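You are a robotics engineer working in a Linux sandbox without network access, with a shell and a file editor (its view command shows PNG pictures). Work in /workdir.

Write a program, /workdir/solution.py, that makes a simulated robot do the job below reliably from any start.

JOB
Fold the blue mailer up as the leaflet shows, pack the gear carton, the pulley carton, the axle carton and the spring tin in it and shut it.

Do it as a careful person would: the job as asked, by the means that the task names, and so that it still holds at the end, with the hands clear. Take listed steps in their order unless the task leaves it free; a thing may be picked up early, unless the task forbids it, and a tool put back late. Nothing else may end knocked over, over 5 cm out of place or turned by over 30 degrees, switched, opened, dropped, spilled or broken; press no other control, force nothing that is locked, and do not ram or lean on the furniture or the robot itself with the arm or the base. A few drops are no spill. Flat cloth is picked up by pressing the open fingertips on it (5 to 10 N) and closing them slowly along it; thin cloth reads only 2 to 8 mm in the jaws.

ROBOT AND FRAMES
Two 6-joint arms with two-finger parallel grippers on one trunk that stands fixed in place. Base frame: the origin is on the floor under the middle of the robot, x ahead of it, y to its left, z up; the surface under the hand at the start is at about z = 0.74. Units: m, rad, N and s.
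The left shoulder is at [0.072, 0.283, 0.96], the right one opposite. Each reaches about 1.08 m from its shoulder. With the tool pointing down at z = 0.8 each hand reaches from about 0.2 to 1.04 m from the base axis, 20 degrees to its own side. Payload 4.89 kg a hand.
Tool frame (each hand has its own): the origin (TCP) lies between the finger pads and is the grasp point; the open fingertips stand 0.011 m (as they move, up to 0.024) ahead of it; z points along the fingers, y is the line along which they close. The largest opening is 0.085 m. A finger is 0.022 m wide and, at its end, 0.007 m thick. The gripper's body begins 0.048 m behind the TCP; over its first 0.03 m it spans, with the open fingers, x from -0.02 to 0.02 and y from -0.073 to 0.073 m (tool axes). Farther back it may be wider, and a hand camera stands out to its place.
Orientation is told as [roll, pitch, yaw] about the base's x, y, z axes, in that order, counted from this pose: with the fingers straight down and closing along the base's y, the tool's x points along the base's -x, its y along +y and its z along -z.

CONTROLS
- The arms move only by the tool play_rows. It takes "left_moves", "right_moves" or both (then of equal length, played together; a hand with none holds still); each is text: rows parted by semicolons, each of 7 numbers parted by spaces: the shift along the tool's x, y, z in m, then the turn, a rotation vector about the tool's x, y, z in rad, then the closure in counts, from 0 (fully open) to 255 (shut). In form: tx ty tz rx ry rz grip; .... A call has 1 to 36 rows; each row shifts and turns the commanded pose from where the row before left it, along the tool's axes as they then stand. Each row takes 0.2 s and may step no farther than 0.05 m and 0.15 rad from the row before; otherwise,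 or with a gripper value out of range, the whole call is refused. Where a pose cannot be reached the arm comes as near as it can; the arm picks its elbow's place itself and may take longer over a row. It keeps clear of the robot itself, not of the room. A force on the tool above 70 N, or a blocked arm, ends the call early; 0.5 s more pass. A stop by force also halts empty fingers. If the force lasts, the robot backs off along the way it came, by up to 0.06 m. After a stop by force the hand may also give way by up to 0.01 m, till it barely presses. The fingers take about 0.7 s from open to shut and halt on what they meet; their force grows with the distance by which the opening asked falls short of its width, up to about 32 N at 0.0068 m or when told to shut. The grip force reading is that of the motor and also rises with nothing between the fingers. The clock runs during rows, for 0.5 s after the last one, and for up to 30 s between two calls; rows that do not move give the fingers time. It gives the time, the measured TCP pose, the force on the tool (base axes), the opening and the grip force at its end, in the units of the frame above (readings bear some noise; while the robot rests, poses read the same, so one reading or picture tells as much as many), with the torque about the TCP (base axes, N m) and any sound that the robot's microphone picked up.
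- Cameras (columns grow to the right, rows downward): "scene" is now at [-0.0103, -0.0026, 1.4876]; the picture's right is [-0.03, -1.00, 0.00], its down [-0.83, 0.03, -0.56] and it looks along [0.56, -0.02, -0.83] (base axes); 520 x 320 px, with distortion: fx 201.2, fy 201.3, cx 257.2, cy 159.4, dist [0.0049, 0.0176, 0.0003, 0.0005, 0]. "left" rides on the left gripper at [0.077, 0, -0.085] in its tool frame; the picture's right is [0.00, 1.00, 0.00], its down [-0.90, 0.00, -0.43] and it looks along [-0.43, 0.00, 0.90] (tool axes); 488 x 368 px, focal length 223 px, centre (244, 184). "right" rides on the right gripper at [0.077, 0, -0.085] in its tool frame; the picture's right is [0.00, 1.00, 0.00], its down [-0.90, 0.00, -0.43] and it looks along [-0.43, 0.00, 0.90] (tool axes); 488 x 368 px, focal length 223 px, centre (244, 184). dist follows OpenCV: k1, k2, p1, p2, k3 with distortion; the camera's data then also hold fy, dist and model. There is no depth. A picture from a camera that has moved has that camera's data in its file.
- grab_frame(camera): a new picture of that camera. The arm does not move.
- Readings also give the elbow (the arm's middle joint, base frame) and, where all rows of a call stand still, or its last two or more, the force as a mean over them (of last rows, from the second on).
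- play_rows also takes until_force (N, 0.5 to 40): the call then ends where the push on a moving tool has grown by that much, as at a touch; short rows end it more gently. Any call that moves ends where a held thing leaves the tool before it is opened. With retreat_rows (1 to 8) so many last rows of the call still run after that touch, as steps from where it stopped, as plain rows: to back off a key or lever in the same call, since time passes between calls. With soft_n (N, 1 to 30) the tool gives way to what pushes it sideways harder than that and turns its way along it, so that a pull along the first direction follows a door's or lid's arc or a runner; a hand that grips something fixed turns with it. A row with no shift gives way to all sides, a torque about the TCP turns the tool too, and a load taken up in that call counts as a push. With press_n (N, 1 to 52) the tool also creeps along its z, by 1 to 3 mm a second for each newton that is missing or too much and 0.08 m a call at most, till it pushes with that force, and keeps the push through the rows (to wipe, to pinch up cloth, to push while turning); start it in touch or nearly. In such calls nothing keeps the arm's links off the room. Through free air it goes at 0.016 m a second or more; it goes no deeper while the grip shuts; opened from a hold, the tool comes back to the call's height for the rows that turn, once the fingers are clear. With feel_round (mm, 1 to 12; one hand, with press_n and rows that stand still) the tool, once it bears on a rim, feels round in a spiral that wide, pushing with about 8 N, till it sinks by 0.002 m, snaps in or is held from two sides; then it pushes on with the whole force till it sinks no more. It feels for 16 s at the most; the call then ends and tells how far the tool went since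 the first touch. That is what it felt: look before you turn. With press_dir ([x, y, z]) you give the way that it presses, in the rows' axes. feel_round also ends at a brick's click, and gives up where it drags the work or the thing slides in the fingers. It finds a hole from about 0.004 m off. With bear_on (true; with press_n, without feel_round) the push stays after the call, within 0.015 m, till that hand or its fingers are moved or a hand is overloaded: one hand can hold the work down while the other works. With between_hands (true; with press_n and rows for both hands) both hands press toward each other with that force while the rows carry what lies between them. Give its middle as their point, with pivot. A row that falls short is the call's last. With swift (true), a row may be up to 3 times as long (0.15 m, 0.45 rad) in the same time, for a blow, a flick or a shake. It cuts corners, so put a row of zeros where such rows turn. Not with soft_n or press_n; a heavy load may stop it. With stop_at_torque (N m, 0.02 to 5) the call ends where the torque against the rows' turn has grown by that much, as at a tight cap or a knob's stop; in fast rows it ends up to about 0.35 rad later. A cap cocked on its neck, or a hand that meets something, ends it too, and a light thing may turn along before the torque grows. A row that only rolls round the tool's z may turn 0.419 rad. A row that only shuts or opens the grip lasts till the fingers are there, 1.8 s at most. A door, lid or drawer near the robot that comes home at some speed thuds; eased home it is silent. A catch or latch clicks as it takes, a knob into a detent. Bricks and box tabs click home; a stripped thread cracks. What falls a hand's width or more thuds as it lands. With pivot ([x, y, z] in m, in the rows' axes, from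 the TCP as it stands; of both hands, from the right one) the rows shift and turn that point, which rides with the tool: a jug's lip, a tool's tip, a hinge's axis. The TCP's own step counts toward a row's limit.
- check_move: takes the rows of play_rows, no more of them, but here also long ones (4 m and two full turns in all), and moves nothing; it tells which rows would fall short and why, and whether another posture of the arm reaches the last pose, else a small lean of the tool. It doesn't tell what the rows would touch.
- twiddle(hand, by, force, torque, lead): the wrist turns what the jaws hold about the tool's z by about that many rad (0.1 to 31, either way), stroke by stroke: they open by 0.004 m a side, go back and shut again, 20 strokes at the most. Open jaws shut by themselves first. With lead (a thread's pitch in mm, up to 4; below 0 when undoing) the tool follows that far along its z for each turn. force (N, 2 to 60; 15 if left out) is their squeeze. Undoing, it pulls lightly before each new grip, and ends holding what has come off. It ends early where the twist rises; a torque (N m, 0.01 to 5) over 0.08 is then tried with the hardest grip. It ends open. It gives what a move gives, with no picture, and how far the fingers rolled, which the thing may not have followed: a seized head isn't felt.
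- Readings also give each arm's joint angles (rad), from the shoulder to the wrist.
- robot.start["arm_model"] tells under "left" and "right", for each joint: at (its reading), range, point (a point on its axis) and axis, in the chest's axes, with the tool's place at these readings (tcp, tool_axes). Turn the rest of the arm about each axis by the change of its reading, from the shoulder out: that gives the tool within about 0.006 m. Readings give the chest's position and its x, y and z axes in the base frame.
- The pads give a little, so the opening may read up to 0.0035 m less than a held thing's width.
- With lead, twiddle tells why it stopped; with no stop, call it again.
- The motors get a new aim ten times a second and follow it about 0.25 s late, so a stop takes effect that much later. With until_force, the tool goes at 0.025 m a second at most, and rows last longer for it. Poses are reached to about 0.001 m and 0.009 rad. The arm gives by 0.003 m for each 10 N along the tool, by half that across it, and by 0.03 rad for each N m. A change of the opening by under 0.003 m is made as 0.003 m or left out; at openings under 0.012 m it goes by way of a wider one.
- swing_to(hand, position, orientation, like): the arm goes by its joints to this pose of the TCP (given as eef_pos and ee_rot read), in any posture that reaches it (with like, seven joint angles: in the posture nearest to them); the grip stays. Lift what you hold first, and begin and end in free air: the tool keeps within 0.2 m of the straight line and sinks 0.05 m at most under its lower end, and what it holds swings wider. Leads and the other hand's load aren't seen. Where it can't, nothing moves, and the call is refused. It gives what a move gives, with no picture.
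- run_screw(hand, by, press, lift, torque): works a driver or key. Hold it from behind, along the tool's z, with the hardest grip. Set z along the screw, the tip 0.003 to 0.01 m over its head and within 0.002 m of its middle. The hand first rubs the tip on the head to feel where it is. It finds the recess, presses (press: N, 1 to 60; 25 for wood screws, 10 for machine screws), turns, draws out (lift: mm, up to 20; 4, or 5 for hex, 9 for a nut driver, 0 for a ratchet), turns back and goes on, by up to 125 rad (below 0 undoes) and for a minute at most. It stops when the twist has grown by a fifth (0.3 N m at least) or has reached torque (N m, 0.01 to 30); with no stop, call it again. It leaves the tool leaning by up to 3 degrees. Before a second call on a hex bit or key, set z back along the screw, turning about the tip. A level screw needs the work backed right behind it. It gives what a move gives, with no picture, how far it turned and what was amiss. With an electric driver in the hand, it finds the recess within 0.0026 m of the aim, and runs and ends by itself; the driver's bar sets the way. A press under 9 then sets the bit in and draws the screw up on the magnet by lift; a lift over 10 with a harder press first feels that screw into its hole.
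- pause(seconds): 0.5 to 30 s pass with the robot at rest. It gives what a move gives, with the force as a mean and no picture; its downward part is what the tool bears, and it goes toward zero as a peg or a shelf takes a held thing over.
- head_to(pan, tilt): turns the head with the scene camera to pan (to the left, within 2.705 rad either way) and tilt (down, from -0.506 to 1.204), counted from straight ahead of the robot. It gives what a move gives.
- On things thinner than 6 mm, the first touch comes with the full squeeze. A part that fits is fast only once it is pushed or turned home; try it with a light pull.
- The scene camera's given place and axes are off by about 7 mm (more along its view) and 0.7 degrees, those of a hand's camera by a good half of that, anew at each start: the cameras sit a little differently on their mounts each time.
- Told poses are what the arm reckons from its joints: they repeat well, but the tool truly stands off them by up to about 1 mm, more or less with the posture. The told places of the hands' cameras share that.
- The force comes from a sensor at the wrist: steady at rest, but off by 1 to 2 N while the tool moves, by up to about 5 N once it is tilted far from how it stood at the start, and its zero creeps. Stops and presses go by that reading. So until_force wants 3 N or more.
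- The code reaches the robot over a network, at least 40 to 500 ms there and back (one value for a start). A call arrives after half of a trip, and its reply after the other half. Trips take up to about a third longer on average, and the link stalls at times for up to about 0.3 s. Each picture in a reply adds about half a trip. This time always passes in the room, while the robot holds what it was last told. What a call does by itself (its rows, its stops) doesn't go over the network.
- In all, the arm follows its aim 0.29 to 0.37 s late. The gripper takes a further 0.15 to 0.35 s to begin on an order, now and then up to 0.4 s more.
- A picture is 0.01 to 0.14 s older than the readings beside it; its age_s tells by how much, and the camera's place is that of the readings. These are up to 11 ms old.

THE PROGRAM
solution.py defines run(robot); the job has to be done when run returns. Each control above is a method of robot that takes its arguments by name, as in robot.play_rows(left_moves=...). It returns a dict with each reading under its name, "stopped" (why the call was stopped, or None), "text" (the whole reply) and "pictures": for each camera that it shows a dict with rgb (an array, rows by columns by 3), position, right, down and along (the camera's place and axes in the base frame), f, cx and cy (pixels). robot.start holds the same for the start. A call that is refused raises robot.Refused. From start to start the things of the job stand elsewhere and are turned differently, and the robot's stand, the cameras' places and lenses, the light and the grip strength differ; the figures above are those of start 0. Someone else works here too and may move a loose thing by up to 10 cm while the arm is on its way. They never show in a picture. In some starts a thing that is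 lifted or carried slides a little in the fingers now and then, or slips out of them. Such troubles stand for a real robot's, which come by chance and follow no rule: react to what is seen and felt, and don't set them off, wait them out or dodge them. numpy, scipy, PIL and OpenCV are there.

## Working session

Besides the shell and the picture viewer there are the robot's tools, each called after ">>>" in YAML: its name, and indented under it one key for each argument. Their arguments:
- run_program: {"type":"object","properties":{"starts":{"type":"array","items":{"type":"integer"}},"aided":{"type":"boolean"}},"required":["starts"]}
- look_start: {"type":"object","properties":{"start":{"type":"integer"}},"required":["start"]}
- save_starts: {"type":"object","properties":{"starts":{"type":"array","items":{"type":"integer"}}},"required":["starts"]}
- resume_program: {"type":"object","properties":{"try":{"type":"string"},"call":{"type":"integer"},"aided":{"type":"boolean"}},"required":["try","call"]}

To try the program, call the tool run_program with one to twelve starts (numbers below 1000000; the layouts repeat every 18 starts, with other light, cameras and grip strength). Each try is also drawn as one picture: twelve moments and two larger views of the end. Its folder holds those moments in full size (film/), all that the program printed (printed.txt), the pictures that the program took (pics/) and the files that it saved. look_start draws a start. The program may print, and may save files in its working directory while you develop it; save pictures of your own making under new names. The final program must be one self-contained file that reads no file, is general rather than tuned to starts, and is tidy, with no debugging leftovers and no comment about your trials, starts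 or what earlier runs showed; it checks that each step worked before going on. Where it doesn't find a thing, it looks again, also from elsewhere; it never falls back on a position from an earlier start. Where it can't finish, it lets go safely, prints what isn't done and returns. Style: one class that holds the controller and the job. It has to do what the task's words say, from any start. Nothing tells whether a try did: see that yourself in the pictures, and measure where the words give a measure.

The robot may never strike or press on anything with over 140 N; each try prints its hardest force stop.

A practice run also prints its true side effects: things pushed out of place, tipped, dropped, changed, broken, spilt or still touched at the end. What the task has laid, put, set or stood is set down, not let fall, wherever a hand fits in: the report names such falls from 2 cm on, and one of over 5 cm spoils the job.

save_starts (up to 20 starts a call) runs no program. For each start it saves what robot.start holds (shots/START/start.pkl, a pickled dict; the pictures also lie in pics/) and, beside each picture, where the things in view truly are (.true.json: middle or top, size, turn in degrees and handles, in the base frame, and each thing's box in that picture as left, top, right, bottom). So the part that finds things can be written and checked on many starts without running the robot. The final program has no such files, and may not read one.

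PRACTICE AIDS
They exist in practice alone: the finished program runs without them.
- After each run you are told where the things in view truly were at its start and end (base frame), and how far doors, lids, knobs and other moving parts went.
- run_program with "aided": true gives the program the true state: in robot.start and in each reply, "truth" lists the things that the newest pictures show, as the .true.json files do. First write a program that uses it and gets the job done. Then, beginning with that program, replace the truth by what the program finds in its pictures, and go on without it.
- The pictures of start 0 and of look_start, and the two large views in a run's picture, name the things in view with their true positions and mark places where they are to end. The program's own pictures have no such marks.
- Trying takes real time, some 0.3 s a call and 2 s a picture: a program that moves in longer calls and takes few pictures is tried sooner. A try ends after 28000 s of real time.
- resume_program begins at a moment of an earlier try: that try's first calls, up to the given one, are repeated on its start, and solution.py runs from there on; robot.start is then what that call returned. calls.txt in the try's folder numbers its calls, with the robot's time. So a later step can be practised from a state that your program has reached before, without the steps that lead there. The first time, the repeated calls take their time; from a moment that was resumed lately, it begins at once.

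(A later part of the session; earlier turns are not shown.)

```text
start 99: the program ran to its end; ended at 1231 s after 601 calls; force stops 0; side effects: none; picture: runs/047_start99/film.png
truly, at the start (base frame, m): blue mailer middle [0.582, -0.135, 0.741], turned -65.0 degrees; gear carton middle [0.333, 0.046, 0.749], turned -19.0 degrees; blue mailer inside top [0.585, -0.133, 0.743], turned -65.0 degrees; pulley carton middle [0.377, 0.149, 0.749], turned -41.0 degrees; axle carton middle [0.468, 0.167, 0.748], turned -50.0 degrees; spring tin middle [0.54, 0.229, 0.749], turned 123.0 degrees; blue mailer front wall middle [0.498, -0.174, 0.741], turned to 0.0 degrees (shut 90.0, open 0.0); blue mailer right front ear middle [0.555, -0.293, 0.741], turned to -0.0 degrees (shut 90.0, open 0.0); blue mailer right outer wall middle [0.641, -0.261, 0.741], turned to 0.0 degrees (shut 90.0, open 0.0); blue mailer left front ear middle [0.442, -0.054, 0.741], turned to -0.0 degrees (shut 90.0, open 0.0); leaflet middle [0.922, 0.208, 0.873], turned -45.0 degrees; blue mailer right wall top middle [0.656, -0.293, 0.741], turned to 0.0 degrees (shut 90.0, open 0.0); blue mailer back wall middle [0.666, -0.095, 0.741], turned to -0.0 degrees (shut 90.0, open 0.0); blue mailer left outer wall middle [0.522, -0.008, 0.741], turned to 0.0 degrees (shut 90.0, open 0.0); blue mailer right back ear middle [0.721, -0.215, 0.741], turned to 0.0 degrees (shut 90.0, open 0.0); blue mailer right inner wall middle [0.671, -0.324, 0.741], turned to 0.0 degrees (shut 90.0, open 0.0)
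truly, at the end (base frame, m): door lever middle [0.609, 0.695, 1.021], turned to -0.0 degrees (shut 0.0, open 40.0)
truly, parts that move: blue mailer front wall turns from 90 (shut) to 0 (open) degrees: 0 at the start, 0 to 153.8 on the way, 89.4 at the end; blue mailer right front ear turns from 90 (shut) to 0 (open) degrees: -0 at the start, -49 to 152.5 on the way, 89.5 at the end; blue mailer right outer wall turns from 90 (shut) to 0 (open) degrees: 0 at the start, 0 to 90.4 on the way, 89.6 at the end; blue mailer left front ear turns from 90 (shut) to 0 (open) degrees: -0 at the start, -49 to 152.7 on the way, 89.5 at the end; blue mailer right wall top turns from 90 (shut) to 0 (open) degrees: 0 at the start, -0.2 to 99.2 on the way, 93.3 at the end; blue mailer back wall turns from 90 (shut) to 0 (open) degrees: -0 at the start, -1.5 to 150.8 on the way, 90.7 at the end; blue mailer left outer wall turns from 90 (shut) to 0 (open) degrees: 0 at the start, -4 to 90.4 on the way, 89.6 at the end; blue mailer right back ear turns from 90 (shut) to 0 (open) degrees: 0 at the start, -17 to 149.9 on the way, 89.5 at the end

start 105: the program ran to its end; ended at 1221 s after 649 calls; force stops 0; side effects: none; picture: runs/047_start105/film.png
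truly, at the start (base frame, m): blue mailer middle [0.399, -0.192, 0.741], turned -119.0 degrees; gear carton middle [0.332, 0.199, 0.749], turned -160.0 degrees; blue mailer inside top [0.402, -0.194, 0.743], turned -119.0 degrees; pulley carton middle [0.576, 0.093, 0.749], turned -114.0 degrees; axle carton middle [0.434, 0.115, 0.748], turned -23.0 degrees; spring tin middle [0.255, 0.09, 0.749], turned -114.0 degrees; leaflet middle [0.796, -0.182, 0.873], turned -89.0 degrees; blue mailer tuck flap middle [0.637, -0.324, 0.741], turned to -0.0 degrees (shut 90.0, open 0.0); blue mailer lid middle [0.56, -0.281, 0.741], turned to -0.0 degrees (shut 90.0, open 0.0); blue mailer left lid wing middle [0.619, -0.176, 0.741], turned to 0.0 degrees (shut 90.0, open 0.0); blue mailer right lid wing middle [0.503, -0.387, 0.741], turned to 0.0 degrees (shut 90.0, open 0.0); blue mailer back wall middle [0.48, -0.237, 0.741], turned to -0.0 degrees (shut 90.0, open 0.0); blue mailer left back ear middle [0.543, -0.121, 0.741], turned to 0.0 degrees (shut 90.0, open 0.0); blue mailer right back ear middle [0.415, -0.352, 0.741], turned to 0.0 degrees (shut 90.0, open 0.0); blue mailer left inner wall middle [0.5, -0.009, 0.741], turned to 0.0 degrees (shut 90.0, open 0.0); blue mailer left wall top middle [0.484, -0.039, 0.741], turned to 0.0 degrees (shut 90.0, open 0.0)
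truly, at the end (base frame, m): blue mailer left wall top middle [0.459, 0.041, 0.804], turned to 92.7 degrees (shut 90.0, open 0.0); blue mailer right wall top middle [0.434, -0.168, 0.804], turned to 92.9 degrees (shut 90.0, open 0.0); blue mailer left lid wing middle [0.459, 0.031, 0.779], turned to 93.7 degrees (shut 90.0, open 0.0); blue mailer left outer wall middle [0.46, 0.044, 0.773], turned to 89.6 degrees (shut 90.0, open 0.0); blue mailer right lid wing middle [0.435, -0.159, 0.779], turned to 93.1 degrees (shut 90.0, open 0.0); blue mailer right outer wall middle [0.433, -0.172, 0.773], turned to 89.6 degrees (shut 90.0, open 0.0); blue mailer left inner wall middle [0.459, 0.037, 0.773], turned to 86.6 degrees (shut 90.0, open 0.0); blue mailer right inner wall middle [0.434, -0.165, 0.773], turned to 86.4 degrees (shut 90.0, open 0.0); blue mailer lid middle [0.447, -0.064, 0.802], turned to 91.4 degrees (shut 90.0, open 0.0); blue mailer front wall middle [0.385, -0.056, 0.773], turned to 89.3 degrees (shut 90.0, open 0.0); blue mailer back wall middle [0.507, -0.071, 0.773], turned to 90.8 degrees (shut 90.0, open 0.0); red magnet middle [0.295, -0.514, 0.759], turned -90.0 degrees; blue magnet middle [0.295, -0.589, 0.759], turned -90.0 degrees; brown bearing bridge middle [0.52, -0.565, 0.744], turned -90.0 degrees
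truly, parts that move: blue mailer tuck flap turns from 90 (shut) to 0 (open) degrees: -0 at the start, -0 to 100.9 on the way, 88.2 at the end; blue mailer lid turns from 90 (shut) to 0 (open) degrees: -0 at the start, -55 to 91.4 on the way, 91.4 at the end; blue mailer left lid wing turns from 90 (shut) to 0 (open) degrees: 0 at the start, -0.7 to 157.3 on the way, 93.7 at the end; blue mailer right lid wing turns from 90 (shut) to 0 (open) degrees: 0 at the start, -0.1 to 156.4 on the way, 93.1 at the end; blue mailer back wall turns from 90 (shut) to 0 (open) degrees: -0 at the start, -1.6 to 150.5 on the way, 90.8 at the end; blue mailer left back ear turns from 90 (shut) to 0 (open) degrees: 0 at the start, -37.7 to 151.5 on the way, 89.6 at the end; blue mailer right back ear turns from 90 (shut) to 0 (open) degrees: 0 at the start, -16.9 to 147.9 on the way, 89.5 at the end; blue mailer left inner wall turns from 90 (shut) to 0 (open) degrees: 0 at the start, 0 to 110.3 on the way, 86.6 at the end

start 107: the program ran to its end; ended at 1037 s after 604 calls; force stops 0; side effects: none; picture: runs/047_start107/film.png
truly, at the start (base frame, m): blue mailer middle [0.641, -0.185, 0.741], turned -50.0 degrees; gear carton middle [0.388, -0.051, 0.749], turned 14.0 degrees; blue mailer inside top [0.644, -0.183, 0.743], turned -50.0 degrees; pulley carton middle [0.378, 0.073, 0.749], turned 45.0 degrees; axle carton middle [0.432, 0.202, 0.748], turned -108.0 degrees; spring tin middle [0.466, 0.111, 0.749], turned -35.0 degrees; blue mailer front wall middle [0.57, -0.245, 0.741], turned to 0.0 degrees (shut 90.0, open 0.0); blue mailer left inner wall middle [0.508, -0.025, 0.741], turned to 0.0 degrees (shut 90.0, open 0.0); blue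 mailer right front ear middle [0.655, -0.346, 0.741], turned to -0.0 degrees (shut 90.0, open 0.0); blue mailer left back ear middle [0.627, -0.025, 0.741], turned to 0.0 degrees (shut 90.0, open 0.0); blue mailer left wall top middle [0.53, -0.051, 0.741], turned to 0.0 degrees (shut 90.0, open 0.0); blue mailer left lid wing middle [0.707, 0.026, 0.741], turned to 0.0 degrees (shut 90.0, open 0.0); blue mailer left front ear middle [0.486, -0.142, 0.741], turned to -0.0 degrees (shut 90.0, open 0.0); blue mailer right outer wall middle [0.731, -0.293, 0.741], turned to 0.0 degrees (shut 90.0, open 0.0); blue mailer left outer wall middle [0.552, -0.078, 0.741], turned to 0.0 degrees (shut 90.0, open 0.0); leaflet middle [0.831, 0.212, 0.873], turned -41.0 degrees
truly, at the end (base frame, m): blue mailer left wall top middle [0.517, -0.089, 0.804], turned to 90.8 degrees (shut 90.0, open 0.0); blue mailer right wall top middle [0.652, -0.251, 0.804], turned to 92.9 degrees (shut 90.0, open 0.0); blue mailer left lid wing middle [0.523, -0.095, 0.779], turned to 89.1 degrees (shut 90.0, open 0.0); blue mailer left outer wall middle [0.515, -0.087, 0.773], turned to 89.6 degrees (shut 90.0, open 0.0); blue mailer right lid wing middle [0.647, -0.243, 0.779], turned to 93.5 degrees (shut 90.0, open 0.0); blue mailer right outer wall middle [0.655, -0.253, 0.773], turned to 89.6 degrees (shut 90.0, open 0.0); blue mailer left inner wall middle [0.52, -0.092, 0.773], turned to 88.6 degrees (shut 90.0, open 0.0); blue mailer right inner wall middle [0.65, -0.248, 0.773], turned to 86.4 degrees (shut 90.0, open 0.0); blue mailer lid middle [0.586, -0.169, 0.802], turned to 91.5 degrees (shut 90.0, open 0.0); blue mailer front wall middle [0.538, -0.21, 0.773], turned to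 89.6 degrees (shut 90.0, open 0.0); red magnet middle [0.784, -0.438, 0.759], turned -45.0 degrees; blue mailer back wall middle [0.632, -0.131, 0.773], turned to 90.7 degrees (shut 90.0, open 0.0); steel yoke ring middle [0.866, -0.371, 0.756], turned 135.0 degrees; brown bearing bridge middle [0.979, -0.315, 0.744], turned -45.0 degrees; motor foot middle [0.983, -0.488, 0.786], turned -45.0 degrees
truly, parts that move: blue mailer front wall turns from 90 (shut) to 0 (open) degrees: 0 at the start, 0 to 154.6 on the way, 89.6 at the end; blue mailer left inner wall turns from 90 (shut) to 0 (open) degrees: 0 at the start, 0 to 109.4 on the way, 88.6 at the end; blue mailer right front ear turns from 90 (shut) to 0 (open) degrees: -0 at the start, -51.9 to 148.3 on the way, 89.5 at the end; blue mailer left back ear turns from 90 (shut) to 0 (open) degrees: 0 at the start, -33.2 to 149.8 on the way, 89.6 at the end; blue mailer left wall top turns from 90 (shut) to 0 (open) degrees: 0 at the start, -1.6 to 99.1 on the way, 90.8 at the end; blue mailer left lid wing turns from 90 (shut) to 0 (open) degrees: 0 at the start, -0.7 to 154.6 on the way, 89.1 at the end; blue mailer left front ear turns from 90 (shut) to 0 (open) degrees: -0 at the start, -51.9 to 151.1 on the way, 89.5 at the end; blue mailer right outer wall turns from 90 (shut) to 0 (open) degrees: 0 at the start, 0 to 90.4 on the way, 89.6 at the end
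```

```bash
cd /workdir; for d in runs/047_start73 runs/047_start77 runs/047_start93 runs/047_start99; do echo $d; grep -E "^(PRINT|CRASH|END)" $d/log.txt | cut -c1-260; done; ls runs | tail -15
```

```text
runs/047_start73
PRINT Mishap in raising the front wall: the hands did not get through: stopped in row 23 (right hand): the force on the tool passed its limit at 70 N (the readings are from after the stop); the commanded pose is now the measured one.
PRINT Mishap in raising the front wall: the left hand did not get through: out of reach.
PRINT Mishap in raising the front wall: the right hand did not get through: out of reach.
PRINT Mishap in raising the front wall: the hands did not get through: stopped in row 21 (right hand): the force on the tool passed its limit at 70 N (the readings are from after the stop); the commanded pose is now the measured one.
PRINT Mishap in folding the right front ear: the fold did not stay.
PRINT Mishap in folding the right wing: the fold did not stay.
PRINT Mishap in shutting the lid: the fold did not stay.
PRINT Mishap in shutting the lid: the left hand did not get through: stopped in row 6 (left hand): the force on the tool passed its limit at 70 N (the readings are from after the stop); the commanded pose is now the measured one.
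PRINT Mishap in shutting the lid: the right hand did not get through: stopped in row 1 (right hand): the force on the tool passed its limit at 76 N (the readings are from after the stop); the commanded pose is now the measured one.
PRINT Mishap in shutting the lid: the left hand did not get through: stopped in row 4 (left hand): the force on the tool passed its limit at 71 N (the readings are from after the stop); the commanded pose is now the measured one.
PRINT Mishap in shutting the lid: the left hand did not get through: stopped in row 1 (left hand): the force on the tool passed its limit at 70 N (the readings are from after the stop); the commanded pose is now the measured one.
PRINT Mishap in shutting the lid: the jaws did not close on the front wall.
PRINT Giving up: shutting the lid did not work
PRINT Not done: shutting the lid
END sim 2300 {'front': 89, 'back': 89, 'lid': 32, 'tuck': 61, 'low': 90, 'lr': 86, 'liw': 93, 'lw': 92, 'rr': 86, 'riw': 93, 'rw': 93, 'x': 633, 'y': -274, 'yaw': -93} {'g': '-32 25 13', 'p': '-39 -21 13', 'a': '82 -10 12', 's': '29 -20 13'}
runs/047_start77
PRINT Mishap in shutting the lid: the fold did not stay.
PRINT Mishap in shutting the lid: the fold did not stay.
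PRINT Mishap in shutting the lid: the fold did not stay.
PRINT Mishap in shutting the lid: the fold did not stay.
PRINT Mishap in shutting the lid: the fold did not stay.
PRINT Mishap in shutting the lid: the fold did not stay.
PRINT Giving up: shutting the lid did not work
PRINT Not done: shutting the lid
END sim 1569 {'lid': -1, 'tuck': 54, 'low': 90, 'lr': 94, 'liw': 86, 'lw': 75, 'row': 90, 'rr': 93, 'riw': 86, 'rw': 94, 'x': 540, 'y': 25, 'yaw': -112} {'g': '-55 26 12', 'p': '-60 -22 12', 'a': '40 35 11', 's': '25 -14 12'}
runs/047_start93
PRINT Mishap in raising the front wall: the left hand did not get through: out of reach.
PRINT Mishap in raising the front wall: the left hand did not get through: out of reach.
PRINT Mishap in squaring the back wall: the right hand did not get through: stopped in row 21 (right hand): the force on the tool passed its limit at 70 N (the readings are from after the stop); the commanded pose is now the measured one.
PRINT Mishap in squaring the back wall: the mailer was lost from sight.
PRINT Mishap in squaring the back wall: the mailer was lost from sight.
PRINT Mishap in squaring the back wall: the mailer was lost from sight.
PRINT Mishap in squaring the back wall: the mailer was lost from sight.
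PRINT Mishap in squaring the back wall: the mailer was lost from sight.
PRINT Giving up: squaring the back wall did not work
PRINT Not done: squaring the back wall, straightening the lid, folding the right back ear, folding the right front ear, folding the left back ear, folding the left front ear, rolling the left wall, rolling the right wall, folding the right wing, folding the le
END sim 558 {'x': 132, 'y': -523, 'yaw': 6} {'g': '-209 -150 9', 'p': '-285 -73 9', 'a': '-300 -4 8', 's': '-324 98 9'}
runs/047_start99
PRINT Mishap in packing the spring tin: the jaws did not close on the spring tin.
PRINT Mishap in shutting the lid: the fold did not stay.
PRINT The mailer is folded, packed and shut.
END sim 1229 {} {'g': '-54 24 12', 'p': '-59 -22 12', 'a': '43 37 11', 's': '25 -14 12'}
046_start85
046_start86
046_start88
047_start105
047_start107
047_start73
047_start75
047_start77
047_start91
047_start92
047_start93
047_start94
047_start95
047_start98
047_start99
```

```bash
cd /workdir; wc -l src/*; cat src/a_head.py src/b_control.py
```

```text
  106 src/a_head.py
  229 src/b_control.py
  428 src/c_vision.py
  176 src/d_plan.py
  332 src/e_fold.py
  211 src/f_pack.py
  123 src/g_job.py
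 1605 total
"""Folds the blue mailer, packs the three cartons and the tin in it and shuts it.

Lengths are millimetres, angles degrees and forces newtons. The mailer frame has its origin on the
table under the middle of the mailer's floor, x to the right, y toward the lid and z up. A side is
-1 (left) or +1 (right). One hand holds the card while the other folds it.
"""
import re
from collections import namedtuple
from functools import partial
from itertools import permutations, product

import cv2
import numpy as np
from scipy import ndimage
from scipy.spatial import ConvexHull
from scipy.spatial.transform import Rotation

LEFT, RIGHT, SCENE = "left", "right", "scene"
HAND = {-1: LEFT, 1: RIGHT}
SIDE = {LEFT: -1, RIGHT: 1}
POINTING_DOWN = np.diag([-1.0, 1.0, -1.0])
CARD = 3.0
CELL = 5.0
TRIES = 6

Pose = namedtuple("Pose", "tcp axes width")
Fit = namedtuple("Fit", "state share score")
Stage = namedtuple("Stage", "poses landings shade", defaults=([], []))
Item = namedtuple("Item", "length width rounding grip_turn drop nudge slot")

# In packing order. The hand cannot reach the walls with a carton in it, so each is set down at
# `drop`, slid by `nudge` toward the lid, let go and pushed to `slot`. `grip_turn` is the angle from
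# its length to the line of the jaws.
ITEMS = {
    "gear carton": Item(70, 48, 0, 0, (-15, 12), 15, (-49, 27)),
    "pulley carton": Item(60, 44, 0, 0, (-15, -28), 6.5, (-53, -21.5)),
    "axle carton": Item(80, 26, 0, 90, (42, 2), 0, (42, 37)),
    "spring tin": Item(52, 52, 26, 0, (26, -13), 0, (26, -13)),
}
ITEM_HEIGHT = 18.0


def vec(*values):
    return np.array(values, float)


def sin(angle):
    return np.sin(np.radians(angle))


def cos(angle):
    return np.cos(np.radians(angle))


def heading(direction):
    return np.degrees(np.arctan2(direction[1], direction[0]))


def wrap(angle):
    return (angle + 180) % 360 - 180


def unit(vectors):
    return vectors / (np.linalg.norm(vectors, axis=-1, keepdims=True) + 1e-12)


def turn(x=0.0, y=0.0, z=0.0):
    """The rotation matrix of a rotation vector."""
    return cv2.Rodrigues(np.radians(vec(x, y, z)))[0]


def pointing(azimuth, lean_x=0.0, lean_y=0.0):
    """Tool axes: fingers down, the camera's side toward the azimuth, the wrist leaning toward +x and +y."""
    return turn(x=-lean_y) @ turn(y=lean_x) @ turn(z=azimuth + 180) @ POINTING_DOWN


def cut_panels():
    """The blank: name -> (parent, point on the crease, axis of the crease, outline)."""
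    def mirrored(half):
        return half + [(-x, y) for x, y in reversed(half)]

    panels = {"floor": (None, None, None, mirrored([(108, -61.5), (108, 61.5)]))}
    for end, name in ((-1, "front"), (1, "back")):
        panels[name] = ("floor", (0, 61.5 * end), (end, 0), mirrored([(105, 61.5 * end), (105, 124.5 * end)]))
    panels["lid"] = ("back", (0, 124.5), (1, 0), mirrored([(97, 124.5), (97, 244.2)]))
    panels["tuck"] = ("lid", (0, 244.2), (1, 0), mirrored([(92.5, 244.2), (92.5, 278), (90, 288), (81, 297.5), (71, 300.5)]))
    for side, hand in HAND.items():
        def add(name, parent, half):
            outline = [(side * x, y) for x, y in half]
            panels[f"{hand} {name}"] = (parent, (outline[0][0], 0), (0, -side), outline)

        def strip(near, far, near_half, far_half):
            return [(near, -near_half), (far, -far_half), (far, far_half), (near, near_half)]

        for end, name in ((-1, "front"), (1, "back")):
            ear = [(105, 64.5), (162.2, 65), (162.2, 106), (138, 119.6), (105, 122.3)]
            add(f"{name} ear", name, [(x, y * end) for x, y in ear])
        add("outer wall", "floor", strip(108, 171.3, 62.5, 62.5))
        add("rim", f"{hand} outer wall", strip(171.3, 178.2, 58.3, 58.3))
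        add("inner wall", f"{hand} rim", strip(178.2, 238.5, 58.3, 55.3))
        add("wing", "lid", [(97, 125), (111, 129.7), (123, 138.5), (138, 156), (150.7, 177), (150.7, 218), (97, 237.3)])
    return panels


PANELS = cut_panels()
CREASES = [name for name in PANELS if name != "floor"]

class MailerJob:
    """The controller and the job. A step that goes wrong raises RuntimeError and is tried again."""

    def __init__(self, robot):
        self.robot = robot
        self.reply = robot.start
        self.goal = {hand: Pose(*self.measured(hand), self.opening(hand)) for hand in SIDE}
        self.holds, self.stage, self.expected, self.margin = {}, None, {}, 36
        self.state = {"x": 0.0, "y": 0.0, "yaw": 0.0, "z": 740.0, **dict.fromkeys(CREASES, 0.0),
                      **{(camera, i): 0.0 for camera in (LEFT, RIGHT, SCENE) for i in range(6)}}
        self.table_colour, self.table, self.items = {}, {}, {}
        self.model_card()

    # ---------------------------------------------------------------- readings and frames

    def note(self, reply):
        self.reply = {**self.reply, **reply}
        return reply

    def measured(self, hand):
        axes = Rotation.from_euler("xyz", self.reply[hand + "_ee_rot"]).as_matrix() @ POINTING_DOWN
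        return 1000 * vec(*self.reply[hand + "_eef_pos"]), axes

    def opening(self, hand):
        return 1000 * self.reply[hand + "_gripper_width"]

    def shoulder(self, hand):
        start = self.robot.start
        return 1000 * (vec(*start["chest position"]) + start["arm_model"][hand]["point"][0])

    @staticmethod
    def tip_length(width):
        """How far the fingertips stand ahead of the TCP."""
        return np.interp(width, [0, 18, 31, 45, 58, 72, 85.3], [24.5, 24.6, 23.8, 22.2, 19.9, 16, 11.2])

    @property
    def frame(self):
        return turn(z=self.state["yaw"]), vec(self.state["x"], self.state["y"], self.state["z"])

    def to_mailer(self, point):
        axes, origin = self.frame
        return (point - origin) @ axes

    def to_base(self, point):
        axes, origin = self.frame
        return origin + point @ axes.T

    def tip(self, hand, offset=(0, 0, 0)):
        tcp, axes = self.measured(hand)
        return self.to_mailer(tcp + axes @ (vec(0, 0, self.tip_length(self.opening(hand))) + offset))

    def force(self, hand):
        return vec(*self.reply[hand + "_wrist_force"]) @ self.frame[0]

    def pose(self, point, axes, width=0.0, offset=(0, 0, 0)):
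        """The pose that puts the middle of the fingertips, or a spot offset from it, at a point of the mailer frame."""
        axes = self.frame[0] @ axes
        return Pose(self.to_base(vec(*point)) - axes @ (vec(0, 0, self.tip_length(width)) + offset), axes, width)

    def leeway(self, hand, tcp, axes):
        """About how far the tool may stray from here before the arm is at a limit or meets the robot."""
        side, wrist = SIDE[hand], tcp - 242 * axes[:, 2]
        x, y, z = np.moveaxis(wrist - self.shoulder(hand), -1, 0)
        span = np.hypot(x, y)
        ahead = np.sqrt(np.maximum(span ** 2 - 133 ** 2, 1))
        swing = np.degrees(np.arctan2(y, x) - side * np.arctan2(133, ahead))
        pitch = np.degrees(np.arctan2(axes[0, 2] * cos(swing) + axes[1, 2] * sin(swing), -axes[2, 2]))
        stretch = np.hypot(ahead - 100 * cos(pitch), z - 100 * sin(pitch))
        outward = cos(pitch) * (axes[0, 0] * cos(swing) + axes[1, 0] * sin(swing)) + sin(pitch) * axes[2, 0]
        roll_left = np.degrees(np.arccos(np.clip(outward, -1, 1))) - 5
        from_other = np.linalg.norm((wrist - self.shoulder(HAND[-side]))[..., :2], axis=-1)
        from_trunk = np.minimum(tcp[..., 0], wrist[..., 0]) + np.maximum(abs(wrist[..., 1]) - 450, 0) - 215
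        return np.min([817 - stretch, stretch - 164, span - 208 + 1.2 * np.minimum(pitch, 0), 4 * roll_left,
                       from_other - 285 - 0.2 * (z - 100), from_trunk], axis=0)

    def in_reach(self, hand, pose):
        """The pose, drawn toward the middle of the arm's range as far as is needed."""
        home = vec(480, -300 * SIDE[hand], pose.tcp[2])
        places = np.linspace(pose.tcp, home, 40)
        return pose._replace(tcp=places[np.minimum(self.leeway(hand, places, pose.axes), 12).argmax()])

    # ---------------------------------------------------------------- motion

    def between(self, hand, a, b, step, rows):
        """Rows from one pose to the next; the hand rolls the way that keeps its last joint off its stop."""
        def angles(pose):
            lean_x, lean_y, roll = Rotation.from_matrix(pose.axes @ POINTING_DOWN).as_euler("XYZ", degrees=True)
            away = heading(pose.tcp - 242 * pose.axes[:, 2] - self.shoulder(hand)) - 12 * SIDE[hand]
            return vec(lean_x, lean_y, away + wrap(roll - away))

        first, last = angles(a), angles(b)
        if abs(wrap(last[2] - first[2])) < 30:
            last[2] = first[2] + wrap(last[2] - first[2])
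        count = int(max(rows, np.ceil(np.linalg.norm(b.tcp - a.tcp) / step), np.ceil(np.linalg.norm(last - first) / 7.5)))
        while True:
            turns = Rotation.from_euler("XYZ", np.linspace(first, last, count + 1), degrees=True)
            if (turns[:-1].inv() * turns[1:]).magnitude().max() < 0.145:
                break
            count += 1
        places = np.linspace(a.tcp, b.tcp, count + 1)
        return [Pose(tcp, axes @ POINTING_DOWN, b.width) for tcp, axes in zip(places[1:], turns[1:].as_matrix())]

    def row(self, hand, pose):
        """The row of play_rows that takes a hand on to a pose."""
        last, self.goal[hand] = self.goal[hand], pose
        change = np.r_[(pose.tcp - last.tcp) @ last.axes / 1000, Rotation.from_matrix(last.axes.T @ pose.axes).as_rotvec()]
        closure = np.interp(pose.width, [0, 2.7, 8, 12.6, 18, 31.3, 45.1, 58.5, 72.2, 85.3], [255, 245, 230, 215, 200, 160, 120, 80, 40, 0])
        return " ".join(f"{value:.6f}" for value in change) + f" {round(float(closure))}"

    def play(self, paths, **options):
        """One call of play_rows, with a path for one hand or for both; gives why it stopped."""
        moves = {hand + "_moves": ";".join(self.row(hand, pose) for pose in path) for hand, path in paths.items()}
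        try:
            reply = self.note(self.robot.play_rows(**moves, **options))
        except self.robot.Refused as refusal:
            for hand in paths:
                self.settle(hand)
            raise RuntimeError(f"a move was refused: {refusal}") from refusal
        return reply["stopped"] or ("out of reach" if "out of reach" in reply["text"] else "")

    def move(self, hand, *poses, step=40, rows=1, slack=12, **options):
        """Takes a hand through poses, in steps no longer than `step` and with at least `rows` rows to each.

        At the end of its range the hand may fall short by `slack`; if it misses by more, later plans keep a wider margin.
        """
        def rows_through(targets):
            return [row for a, b in zip([self.goal[hand], *targets], targets) for row in self.between(hand, a, b, step, rows)]

        path, restarts = rows_through(poses), 0
        while path:
            part, path = path[:36], path[36:]
            stopped = self.play({hand: part}, **options)
            if not stopped:
                continue
            self.settle(hand)
            restarts += 1
            if "held thing" in stopped and restarts < 6:
                rest = part[min(int(re.search(r"row (\d+)", stopped)[1]), len(part)) - 1:]
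                path = rows_through(rest[:1]) + rest[1:] + path
            elif stopped == "out of reach" and np.linalg.norm(self.goal[hand].tcp - part[-1].tcp) < slack:
                path = rows_through(path[:1]) + path[1:]
            else:
                self.margin += 15 * (stopped == "out of reach")
                raise RuntimeError(f"the {hand} hand did not get through: {stopped}")

    def settle(self, hand):
        """Takes the measured pose as the commanded one."""
        self.goal[hand] = Pose(*self.measured(hand), self.goal[hand].width)

    def shift(self, hand, by, **options):
        self.move(hand, self.goal[hand]._replace(tcp=self.goal[hand].tcp + self.frame[0] @ by), **options)

    def set_jaws(self, hand, width, rows=4):
        self.move(hand, self.goal[hand]._replace(width=width), rows=rows)

    def pause(self, seconds):
        self.note(self.robot.pause(seconds=seconds))

    def touch_down(self, hand, depth=25, force=4):
        """Lowers the hand till it touches; gives the height of the fingertips."""
        start = self.goal[hand]
        path = self.between(hand, start, start._replace(tcp=start.tcp - (0, 0, depth)), 3, 1)
        stopped = self.play({hand: path}, until_force=force)
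        if "as much as was asked" in stopped:
            self.goal[hand] = start._replace(tcp=vec(*start.tcp[:2], self.measured(hand)[0][2]))
        elif stopped:
            self.settle(hand)
        return self.tip(hand)[2]

    def land(self, hand, point, axes, offset):
        """Sets the shut fingertips on the table beside the card; gives their height."""
        self.move(hand, self.pose((*point[:2], 60), axes, 0, offset), self.pose((*point[:2], 25), axes, 0, offset))
        height = self.touch_down(hand, 32)
        if height > 2.2:
            raise RuntimeError("the fingertip came down on something")
        return height

    def feel_edge(self, hand, direction, force, first=5.0):
        """Steps along the table till the card's edge pushes back."""
        before = self.force(hand) @ direction
        self.shift(hand, direction * first - (0, 0, 0.5), step=2)
        for _ in range(10):
            push = before - self.force(hand) @ direction
            if push > force - 0.7:
                return
            self.shift(hand, direction * (1.8 if push < 2.5 else max((force - push) / 3, 0.7)))
        raise RuntimeError("the fingertip did not meet the card's edge")

    def bear_down(self, hand, force):
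        """Presses down, and keeps pressing while the other hand works."""
        down = [float(value) for value in -self.goal[hand].axes[2]]
        self.move(hand, self.goal[hand], rows=4, press_n=force, press_dir=down, bear_on=True)
        self.settle(hand)
        self.holds[hand] = force

    def rise(self, hand, height):
        """Goes straight up from wherever the hand is, pressed in or not."""
        for _ in range(2):
            self.settle(hand)
            if self.tip(hand)[2] < height - 5:
                self.shift(hand, (0, 0, height - self.tip(hand)[2]), slack=60)
        self.settle(hand)

    def overhead(self, hand, target, height, swing=0.0, width=0.0):
        """A pose for a view of a target on the table, with the camera swung from the side that faces the shoulder."""
        azimuth = heading(self.shoulder(hand) - target) + swing
        place = vec(target[0] + 38 * cos(azimuth), target[1] + 38 * sin(azimuth), self.state["z"] + height)
        return self.in_reach(hand, Pose(place + (0, 0, self.tip_length(width)), pointing(azimuth), width))

    def park(self, hand, work=None):
        """Takes the hand high up to its own side, out of the way of work at a point or at the mailer."""
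        side, work = SIDE[hand], self.frame[1] if work is None else work
        parked = self.overhead(hand, vec(420, -side * np.clip(430 - side * work[1], 150, 500), 0), 300, 80 * side)
        if np.linalg.norm(self.measured(hand)[0] - parked.tcp) > 15:
            self.settle(hand)
            above = self.goal[hand]._replace(tcp=vec(*self.goal[hand].tcp[:2], parked.tcp[2]))
            self.move(hand, self.in_reach(hand, above), parked, step=48, slack=90)

    @staticmethod
    def perch_place(side):
        """Where a hand waits between steps: in front of its corner of the mailer, which its camera sees between the jaws."""
        return vec(170 * side, -70, 200), pointing(-90 + 50 * side, 17 * side, -14)

    def perch(self, hand):
        if abs(wrap(self.state["yaw"] + 80)) > 65:
            self.park(hand)
        else:
            self.move(hand, self.in_reach(hand, self.pose(*self.perch_place(SIDE[hand]), 85)), slack=70)
```

```bash
cd /workdir; cat src/d_plan.py src/g_job.py
```

```text
    # ---------------------------------------------------------------- making room

    def stages(self):
        """For each stage: its most awkward poses, where a fingertip lands on the table, and where the lid bars the way to an item."""
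        def pinch(side):
            return [(HAND[side], (45 * side, -61.5, 38), pointing(90 - 90 * side, 20 * side))]

        def ears(side):
            return [(HAND[side], *self.ear_contact(side, *where)) for where in ((1, -36), (1, -36, 100), (1, 60), (-1, -36, 100), (-1, 90))]

        def wall(side):
            return [(HAND[side], (x * side, 0, z), pointing(-90)) for x, z in ((250, 0), (250, 60), (100, 15), (100, 110))]

        def wing(side):
            return [(HAND[side], (x * side, y, z), pointing(90 + 90 * side, 62 * side)) for x, y, z in ((188, 114, 143), (75, 50, 115))]

        panel = (LEFT, (-178, 0, 0), pointing(180, -30))
        return {
            "back wall": Stage([panel, (RIGHT, (-119, 233, 60), pointing(20)), (RIGHT, (-119, 172, 125), pointing(5, -10, 13))], [(-122, 240)]),
            "front wall": Stage([panel, (RIGHT, (-85, -132, 0), pointing(0)), (RIGHT, (-78, -60, 55), pointing(0, 0, -12))], [(-85, -137)]),
            "lid": Stage([panel, (RIGHT, (-70, 115, 50), pointing(0, 0, 40)), (RIGHT, (-70, 150, 150), pointing(0, 0, 25)),
                          (RIGHT, (125, 70, 135), pointing(0, 10, 10))]),
            "right ears": Stage(pinch(-1) + ears(1)),
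            "left side": Stage(pinch(1) + ears(-1) + wall(-1), [(-253, 0)]),
            "right side": Stage(pinch(-1) + wall(1) + wing(1), [(253, 0)]),
            "lid flaps": Stage(pinch(1) + wing(-1) + [(LEFT, (0, 61, 294), pointing(180)), (LEFT, (0, 75, 220), pointing(180, 0, -28)),
                                                     (LEFT, (0, 150, 155), pointing(180, 0, -29))]),
            "packing": Stage([(LEFT, (42, 0, 5), pointing(180)), (LEFT, (42, 0, 5), pointing(-90)), (LEFT, (26, -13, 105), pointing(-90))],
                             shade=[(x, y) for x in np.linspace(-97, 97, 5) for y in range(10, 300, 48)]),
            "shutting": Stage([(RIGHT, (110, -5, 66), pointing(0, 17)), (LEFT, (0, 115, 260), pointing(180, 0, 18)),
                               (LEFT, (0, -74, 68), pointing(180, 0, -25))]),
        }

    def outline(self):
        """Points round the mailer's panels, in the mailer frame."""
        return np.unique(np.round(self.to_mailer(self.border_points(self.state)) * (1, 1, 0) / 6) * 6, axis=0)[::2]

    def from_items(self, names):
        """The distance of each cell of the map from the named items."""
        distances = [self.outside_item(name, self.items[name], self.table["grid"])[0] for name in names if name in self.items]
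        return np.min(distances + [np.full(self.table["taken"].shape, 1000.0)], axis=0)

    def shortfall(self, layer, places, wanted):
        """By how much the nearest of some places (last axis but one) is nearer than wanted, on a map of distances."""
        return np.maximum((wanted - self.map_value(layer, places)).max(-1), 0)

    def awkwardness(self, stage, origins, yaw, from_taken, from_items):
        """What it costs to work a stage with the mailer at each origin; about 10 is worth a slide."""
        (poses, landings, shade), axes = stage, turn(z=yaw)
        leeway = np.min([self.leeway(hand, origins + axes @ (point - 24.5 * tool[:, 2]), axes @ tool) for hand, point, tool in poses], axis=0)
        hands = np.array([point - back * tool[:, 2] for *_, point, tool in poses + [self.perch_place(side) for side in HAND]
                          for back in (0, 100, 200, 300)])
        cost = np.maximum(self.margin - leeway, 0) ** 2 / 14 + 1.5 * max(abs(yaw + 80) - 42, 0)
        for layer, wanted in ((self.table["from tall"], 75 - hands[:, 2] / 4), (from_taken, 45 - hands[:, 2] / 2.5)):
            cost += self.shortfall(layer, origins[..., None, :] + hands @ axes.T, wanted) / 2
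        if shade:
            cost += 1.5 * self.shortfall(from_items, origins[..., None, :2] + shade @ axes[:2, :2].T, self.margin + 20)
        for x, y in landings:
            spot = origins[..., None, :] + axes @ (x, y, 0)
            cost += 4 * self.shortfall(self.table["from edge"], spot, 25) + 4 * self.shortfall(from_taken, spot, 35)
            cost += 2 * self.shortfall(self.table["from tall"], spot, 70) + 5 * (self.shortfall(from_items, spot, 28) > 0)
        return cost

    def no_slide(self):
        return vec(self.state["x"], self.state["y"], self.state["yaw"])[None]

    def plan_slide(self, stages, reluctance):
        """The cheapest way, as places (x, y, yaw), to where the first of the stages can be worked; staying is a way of one place."""
        (stage, *later), outline = stages, self.outline()
        from_taken, from_items, from_edge = self.distances(self.table["taken"]), self.from_items(self.loose_items()), self.table["from edge"]
        if self.awkwardness(stage, self.frame[1], self.state["yaw"], from_taken, from_items) < reluctance:
            return self.no_slide()
        origins = self.level_grid(self.frame[1], 300, 10, self.state["z"])
        yaws = self.state["yaw"] + np.arange(-180, 181, 5)
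        crossing, staying = np.full((2, len(yaws), *origins.shape[:2]), 1e4)
        floor = np.array([(x, y, 0) for x in (-108, 108) for y in (-61.5, 61.5)])
        for index, yaw in enumerate(yaws):
            if abs(yaw + 80) > max(abs(self.state["yaw"] + 80), 55) + 11:
                continue
            card, corners, core = (origins[:, :, None] + points @ turn(z=yaw).T for points in (outline, floor, 0.75 * floor))
            crossing[index] = (0.2 + 0.15 * self.shortfall(from_taken, card, 22) ** 2 + 0.2 * self.shortfall(from_items, card, 8)
                               + self.shortfall(from_edge, core, 15))
            staying[index] = (self.awkwardness(stage, origins, yaw, from_taken, from_items)
                              + sum(np.minimum(self.awkwardness(other, origins, yaw, from_taken, from_items) / 2, 7) for other in later)
                              + 2 * self.shortfall(from_edge, corners, 15) + 2 * self.shortfall(self.table["from tall"], card, 20)
                              + (max(abs(yaw + 80) - 25, 0) / 5) ** 2)
        here = tuple(size // 2 for size in crossing.shape)
        staying[here] -= reluctance
        cost = np.full(crossing.shape, np.inf)
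        cost[here] = 0
        for _ in range(70):
            cost = np.minimum(cost, crossing + np.minimum(ndimage.minimum_filter(cost, 3) + 0.1, ndimage.minimum_filter(
                cost, footprint=ndimage.generate_binary_structure(3, 1))))
        way = [np.unravel_index((cost + staying).argmin(), cost.shape)]
        while way[-1] != here:
            corner = np.maximum(np.subtract(way[-1], 1), 0)
            around = cost[tuple(slice(low, i + 2) for low, i in zip(corner, way[-1]))]
            way.append(tuple(corner + np.unravel_index(around.argmin(), around.shape)))
        return np.array([(*origins[row, column, :2], yaws[index]) for index, row, column in reversed(way)])

    def needed_room(self, way, stages):
        """The distance of each cell of the map from where the mailer will pass and from what the stages need free."""
        grid, axes = self.table["grid"], turn(z=way[-1, 2])[:2, :2]
        swept = np.any([self.silhouette({**self.state, "x": x, "y": y, "yaw": yaw}, grid) for x, y, yaw in way], axis=0)
        spots = [way[-1, :2] + axes @ spot for stage in stages for spot in stage.landings + stage.shade]
        return np.min([self.distances(swept)] + [np.linalg.norm(grid[..., :2] - spot, axis=-1) - 22 for spot in spots], axis=0)

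    def make_room(self, name):
        """Slides the mailer to where both arms can work on it, and sets aside the items that are in the way."""
        stages, moved = list(self.stages().values())[list(self.stages()).index(name):], []
        for count in range(14):
            way = self.plan_slide(stages, 10 + 1.5 * count)
            room = self.needed_room(way, stages[:1])
            in_the_way = [item for item in self.loose_items() if room[self.from_items([item]) < 0].min() < 6
                          and moved.count(item) < 2 and self.grips(item, any_way=True)]
            if not in_the_way and len(way) == 1:
                return
            for hand in SIDE:
                self.park(hand)
            for item in in_the_way:
                self.set_aside(item, self.needed_room(way, stages))
            moved += in_the_way
            if not in_the_way:
                self.slide(way[:9])

    def ride(self, pose, way):
        """The poses of a hand that rides with the mailer along a way."""
        origin, turns = self.frame[1], [turn(z=yaw - self.state["yaw"]) for yaw in way[:, 2]]
        return [Pose(vec(*place[:2], origin[2]) + turned @ (pose.tcp - origin), turned @ pose.axes, pose.width)
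                for place, turned in zip(way, turns)]

    def ease(self, hand, path):
        """The least room that a hand has along a path, within its range and from tall things."""
        return min(min(self.leeway(hand, tcp, axes), self.map_value(self.table["from tall"], tcp) - 55) for tcp, axes, _ in path)

    def slide(self, way):
        """Takes the mailer along a way of places (x, y, yaw)."""
        way = ndimage.zoom(np.vstack([way[:1], (way[:-2] + way[1:-1] + way[2:]) / 3, way[-1:]]), (2, 1), order=1)
        self.expected = dict(zip(("x", "y", "yaw"), way[-1]))
        if self.state["front"] > 70:
            self.drag_by_wall(way)
        else:
            self.drag_flat(np.vstack([way, 2 * way[-1] - way[-2]]))
        self.locate()
        for hand in SIDE:
            self.park(hand)

    def drag_by_wall(self, way):
        hand = max(SIDE, key=lambda hand: self.ease(hand, self.ride(self.pose(*self.wall_grip(SIDE[hand])), way)))
        self.perch(hand)
        self.pinch_wall(SIDE[hand])
        self.move(hand, *self.ride(self.goal[hand], way))
        self.set_jaws(hand, 30)
        self.rise(hand, 150)

    def drag_flat(self, way):
        """Presses the fingertips of both hands on the card, far apart so that it also follows their turn."""
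        def stroke(hand, spot):
            middle = self.ride(self.pose((*spot, 0), np.eye(3)), way)[len(way) // 2].tcp
            axes = pointing(heading(self.shoulder(hand) - middle) - way[len(way) // 2, 2])
            down = [self.pose((*spot, height), axes) for height in (28, 18, 9, 3, -2, -2)]
            along = self.ride(down[-1], way)
            return down + along + [along[-1]._replace(tcp=along[-1].tcp + (0, 0, up)) for up in (0, 0, 15, 50, 90, 130, 170)]

        def merit(paths):
            abreast = min(left.tcp[1] - right.tcp[1] for left, right in zip(paths[LEFT], paths[RIGHT]))
            return min(*(self.ease(hand, path) for hand, path in paths.items()), 40) + abreast / 8

        spots = [(-190, 0), (190, 0)] + ([(0, -95), (0, 205)] if self.state["back"] < 10 else [])
        paths = max(({LEFT: stroke(LEFT, a), RIGHT: stroke(RIGHT, b)} for a, b in permutations(spots, 2)
                     if np.hypot(*np.subtract(a, b)) > 260), key=merit)
        for hand, (first, *_) in paths.items():
            self.move(hand, self.in_reach(hand, first._replace(tcp=first.tcp + (0, 0, 270))), first._replace(tcp=first.tcp + (0, 0, 90)), first)
        stopped = self.play(paths)
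        if stopped:
            raise RuntimeError(f"the hands did not get through: {stopped}")
    # ---------------------------------------------------------------- the job

    def retreat(self):
        """Frees each hand that is not holding the mailer, and takes it up."""
        for hand in SIDE:
            if hand not in self.holds:
                self.settle(hand)
                self.set_jaws(hand, min(self.opening(hand) + 12, 85))
                if self.tip(hand)[2] < 150:
                    self.shift(hand, self.frame[0].T @ self.goal[hand].axes[:, 2] * -70, slack=80)
                above = self.goal[hand]._replace(tcp=self.goal[hand].tcp + (0, 0, max(200 - self.tip(hand)[2], 0)))
                self.move(hand, self.in_reach(hand, above), slack=60)

    def recover(self, hands):
        """After a mishap: lets go, and looks at the mailer and the items anew, moving the hands in the given order."""
        self.retreat()
        if not self.table:
            return
        self.let_go()
        for hand in hands:
            self.perch(hand)
        self.locate()
        for hand in hands:
            self.park(hand)
        views = self.look(SCENE, LEFT, RIGHT)
        for name in ITEMS:
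            if not self.in_mailer(name):
                self.see_item(name, views, 160)

    def attempt(self, what, step, *arguments):
        for count in range(TRIES):
            try:
                if count:
                    self.recover((LEFT, RIGHT) if count % 2 else (RIGHT, LEFT))
                return step(*arguments)
            except RuntimeError as mishap:
                print(f"Mishap in {what}: {mishap}.")
        raise RuntimeError(f"{what} did not work")

    def take_hold(self, stage):
        """Lets go, makes room for a stage, and takes hold of the mailer as the stage needs it."""
        self.let_go()
        self.locate()
        self.make_room(stage)
        for hand in SIDE:
            self.perch(hand)
        self.locate()
        before = self.frame[1]
        {"back wall": self.hold_panel, "front wall": self.hold_panel, "lid": self.hold_panel,
         "right ears": partial(self.hold_wall, -1, 18), "left side": partial(self.hold_wall, 1, 18),
         "right side": partial(self.hold_wall, -1, 30), "lid flaps": partial(self.hold_wall, 1, 30, 32, 15),
         "packing": lambda: None, "shutting": self.hold_rim}[stage]()
        self.locate()
        if np.linalg.norm(self.frame[1] - before) > 8:
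            raise RuntimeError("the mailer has moved")
        self.stage = stage

    def fold(self, stage, hand, action, limits):
        """Makes a fold unless the cameras show its creases within their limits, and checks it."""
        def done():
            return all(low <= self.state[name] <= high for name, (low, high) in limits.items())

        if self.stage != stage and not done():
            self.take_hold(stage)
        if done():
            return
        for holder, force in list(self.holds.items()):
            if self.force(holder)[2] < 0.4 * force:
                self.bear_down(holder, force)
        action()
        self.perch(hand)
        expected = self.expected
        self.locate()
        if not done():
            self.expected = expected
            raise RuntimeError("the fold did not stay")

    def steps(self):
        """The job, as (what, method, its arguments)."""
        def ears(side, stage):
            return [(f"folding the {HAND[side]} {wall} ear", self.fold, stage, HAND[side], partial(self.fold_ear, side, end),
                     {f"{HAND[side]} {wall} ear": (75, 115)}) for end, wall in ((1, "back"), (-1, "front"))]

        def wall(side, stage):
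            return (f"rolling the {HAND[side]} wall", self.fold, stage, HAND[side], partial(self.roll_side, side),
                    {f"{HAND[side]} outer wall": (84, 96)})

        def wing(side, stage):
            return (f"folding the {HAND[side]} wing", self.fold, stage, HAND[side], partial(self.fold_wing, side),
                    {f"{HAND[side]} wing": (83, 110)})

        return [
            ("finding the blank", self.survey),
            ("lifting the back wall", self.fold, "back wall", RIGHT, self.lift_back, {"back": (50, 110)}),
            ("raising the front wall", self.fold, "front wall", RIGHT, self.raise_front, {"front": (80, 105)}),
            ("squaring the back wall", self.fold, "lid", RIGHT, self.press_back, {"back": (82, 105)}),
            ("straightening the lid", self.fold, "lid", RIGHT, self.straighten_lid, {"lid": (-15, 6)}),
            *ears(1, "right ears"), *ears(-1, "left side"), wall(-1, "left side"), wall(1, "right side"),
            wing(1, "right side"), wing(-1, "lid flaps"),
            ("creasing the tuck flap", self.fold, "lid flaps", LEFT, self.crease_tuck, {"tuck": (35, 90)}),
            *[(f"packing the {name}", self.pack, name) for name in ITEMS],
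            ("checking the contents", self.check_contents),
            ("shutting the lid", self.fold, "shutting", LEFT, self.shut_lid, {"lid": (85, 100)}),
        ]

    def run(self):
        left = self.steps()
        try:
            while left:
                self.attempt(*left[0])
                left.pop(0)
        except RuntimeError as mishap:
            print(f"Giving up: {mishap}")
        try:
            self.holds.clear()
            self.retreat()
        except RuntimeError as mishap:
            print(f"Backing off: {mishap}")
        print("Not done: " + ", ".join(step[0] for step in left) if left else "The mailer is folded, packed and shut.")


def run(robot):
    MailerJob(robot).run()
```

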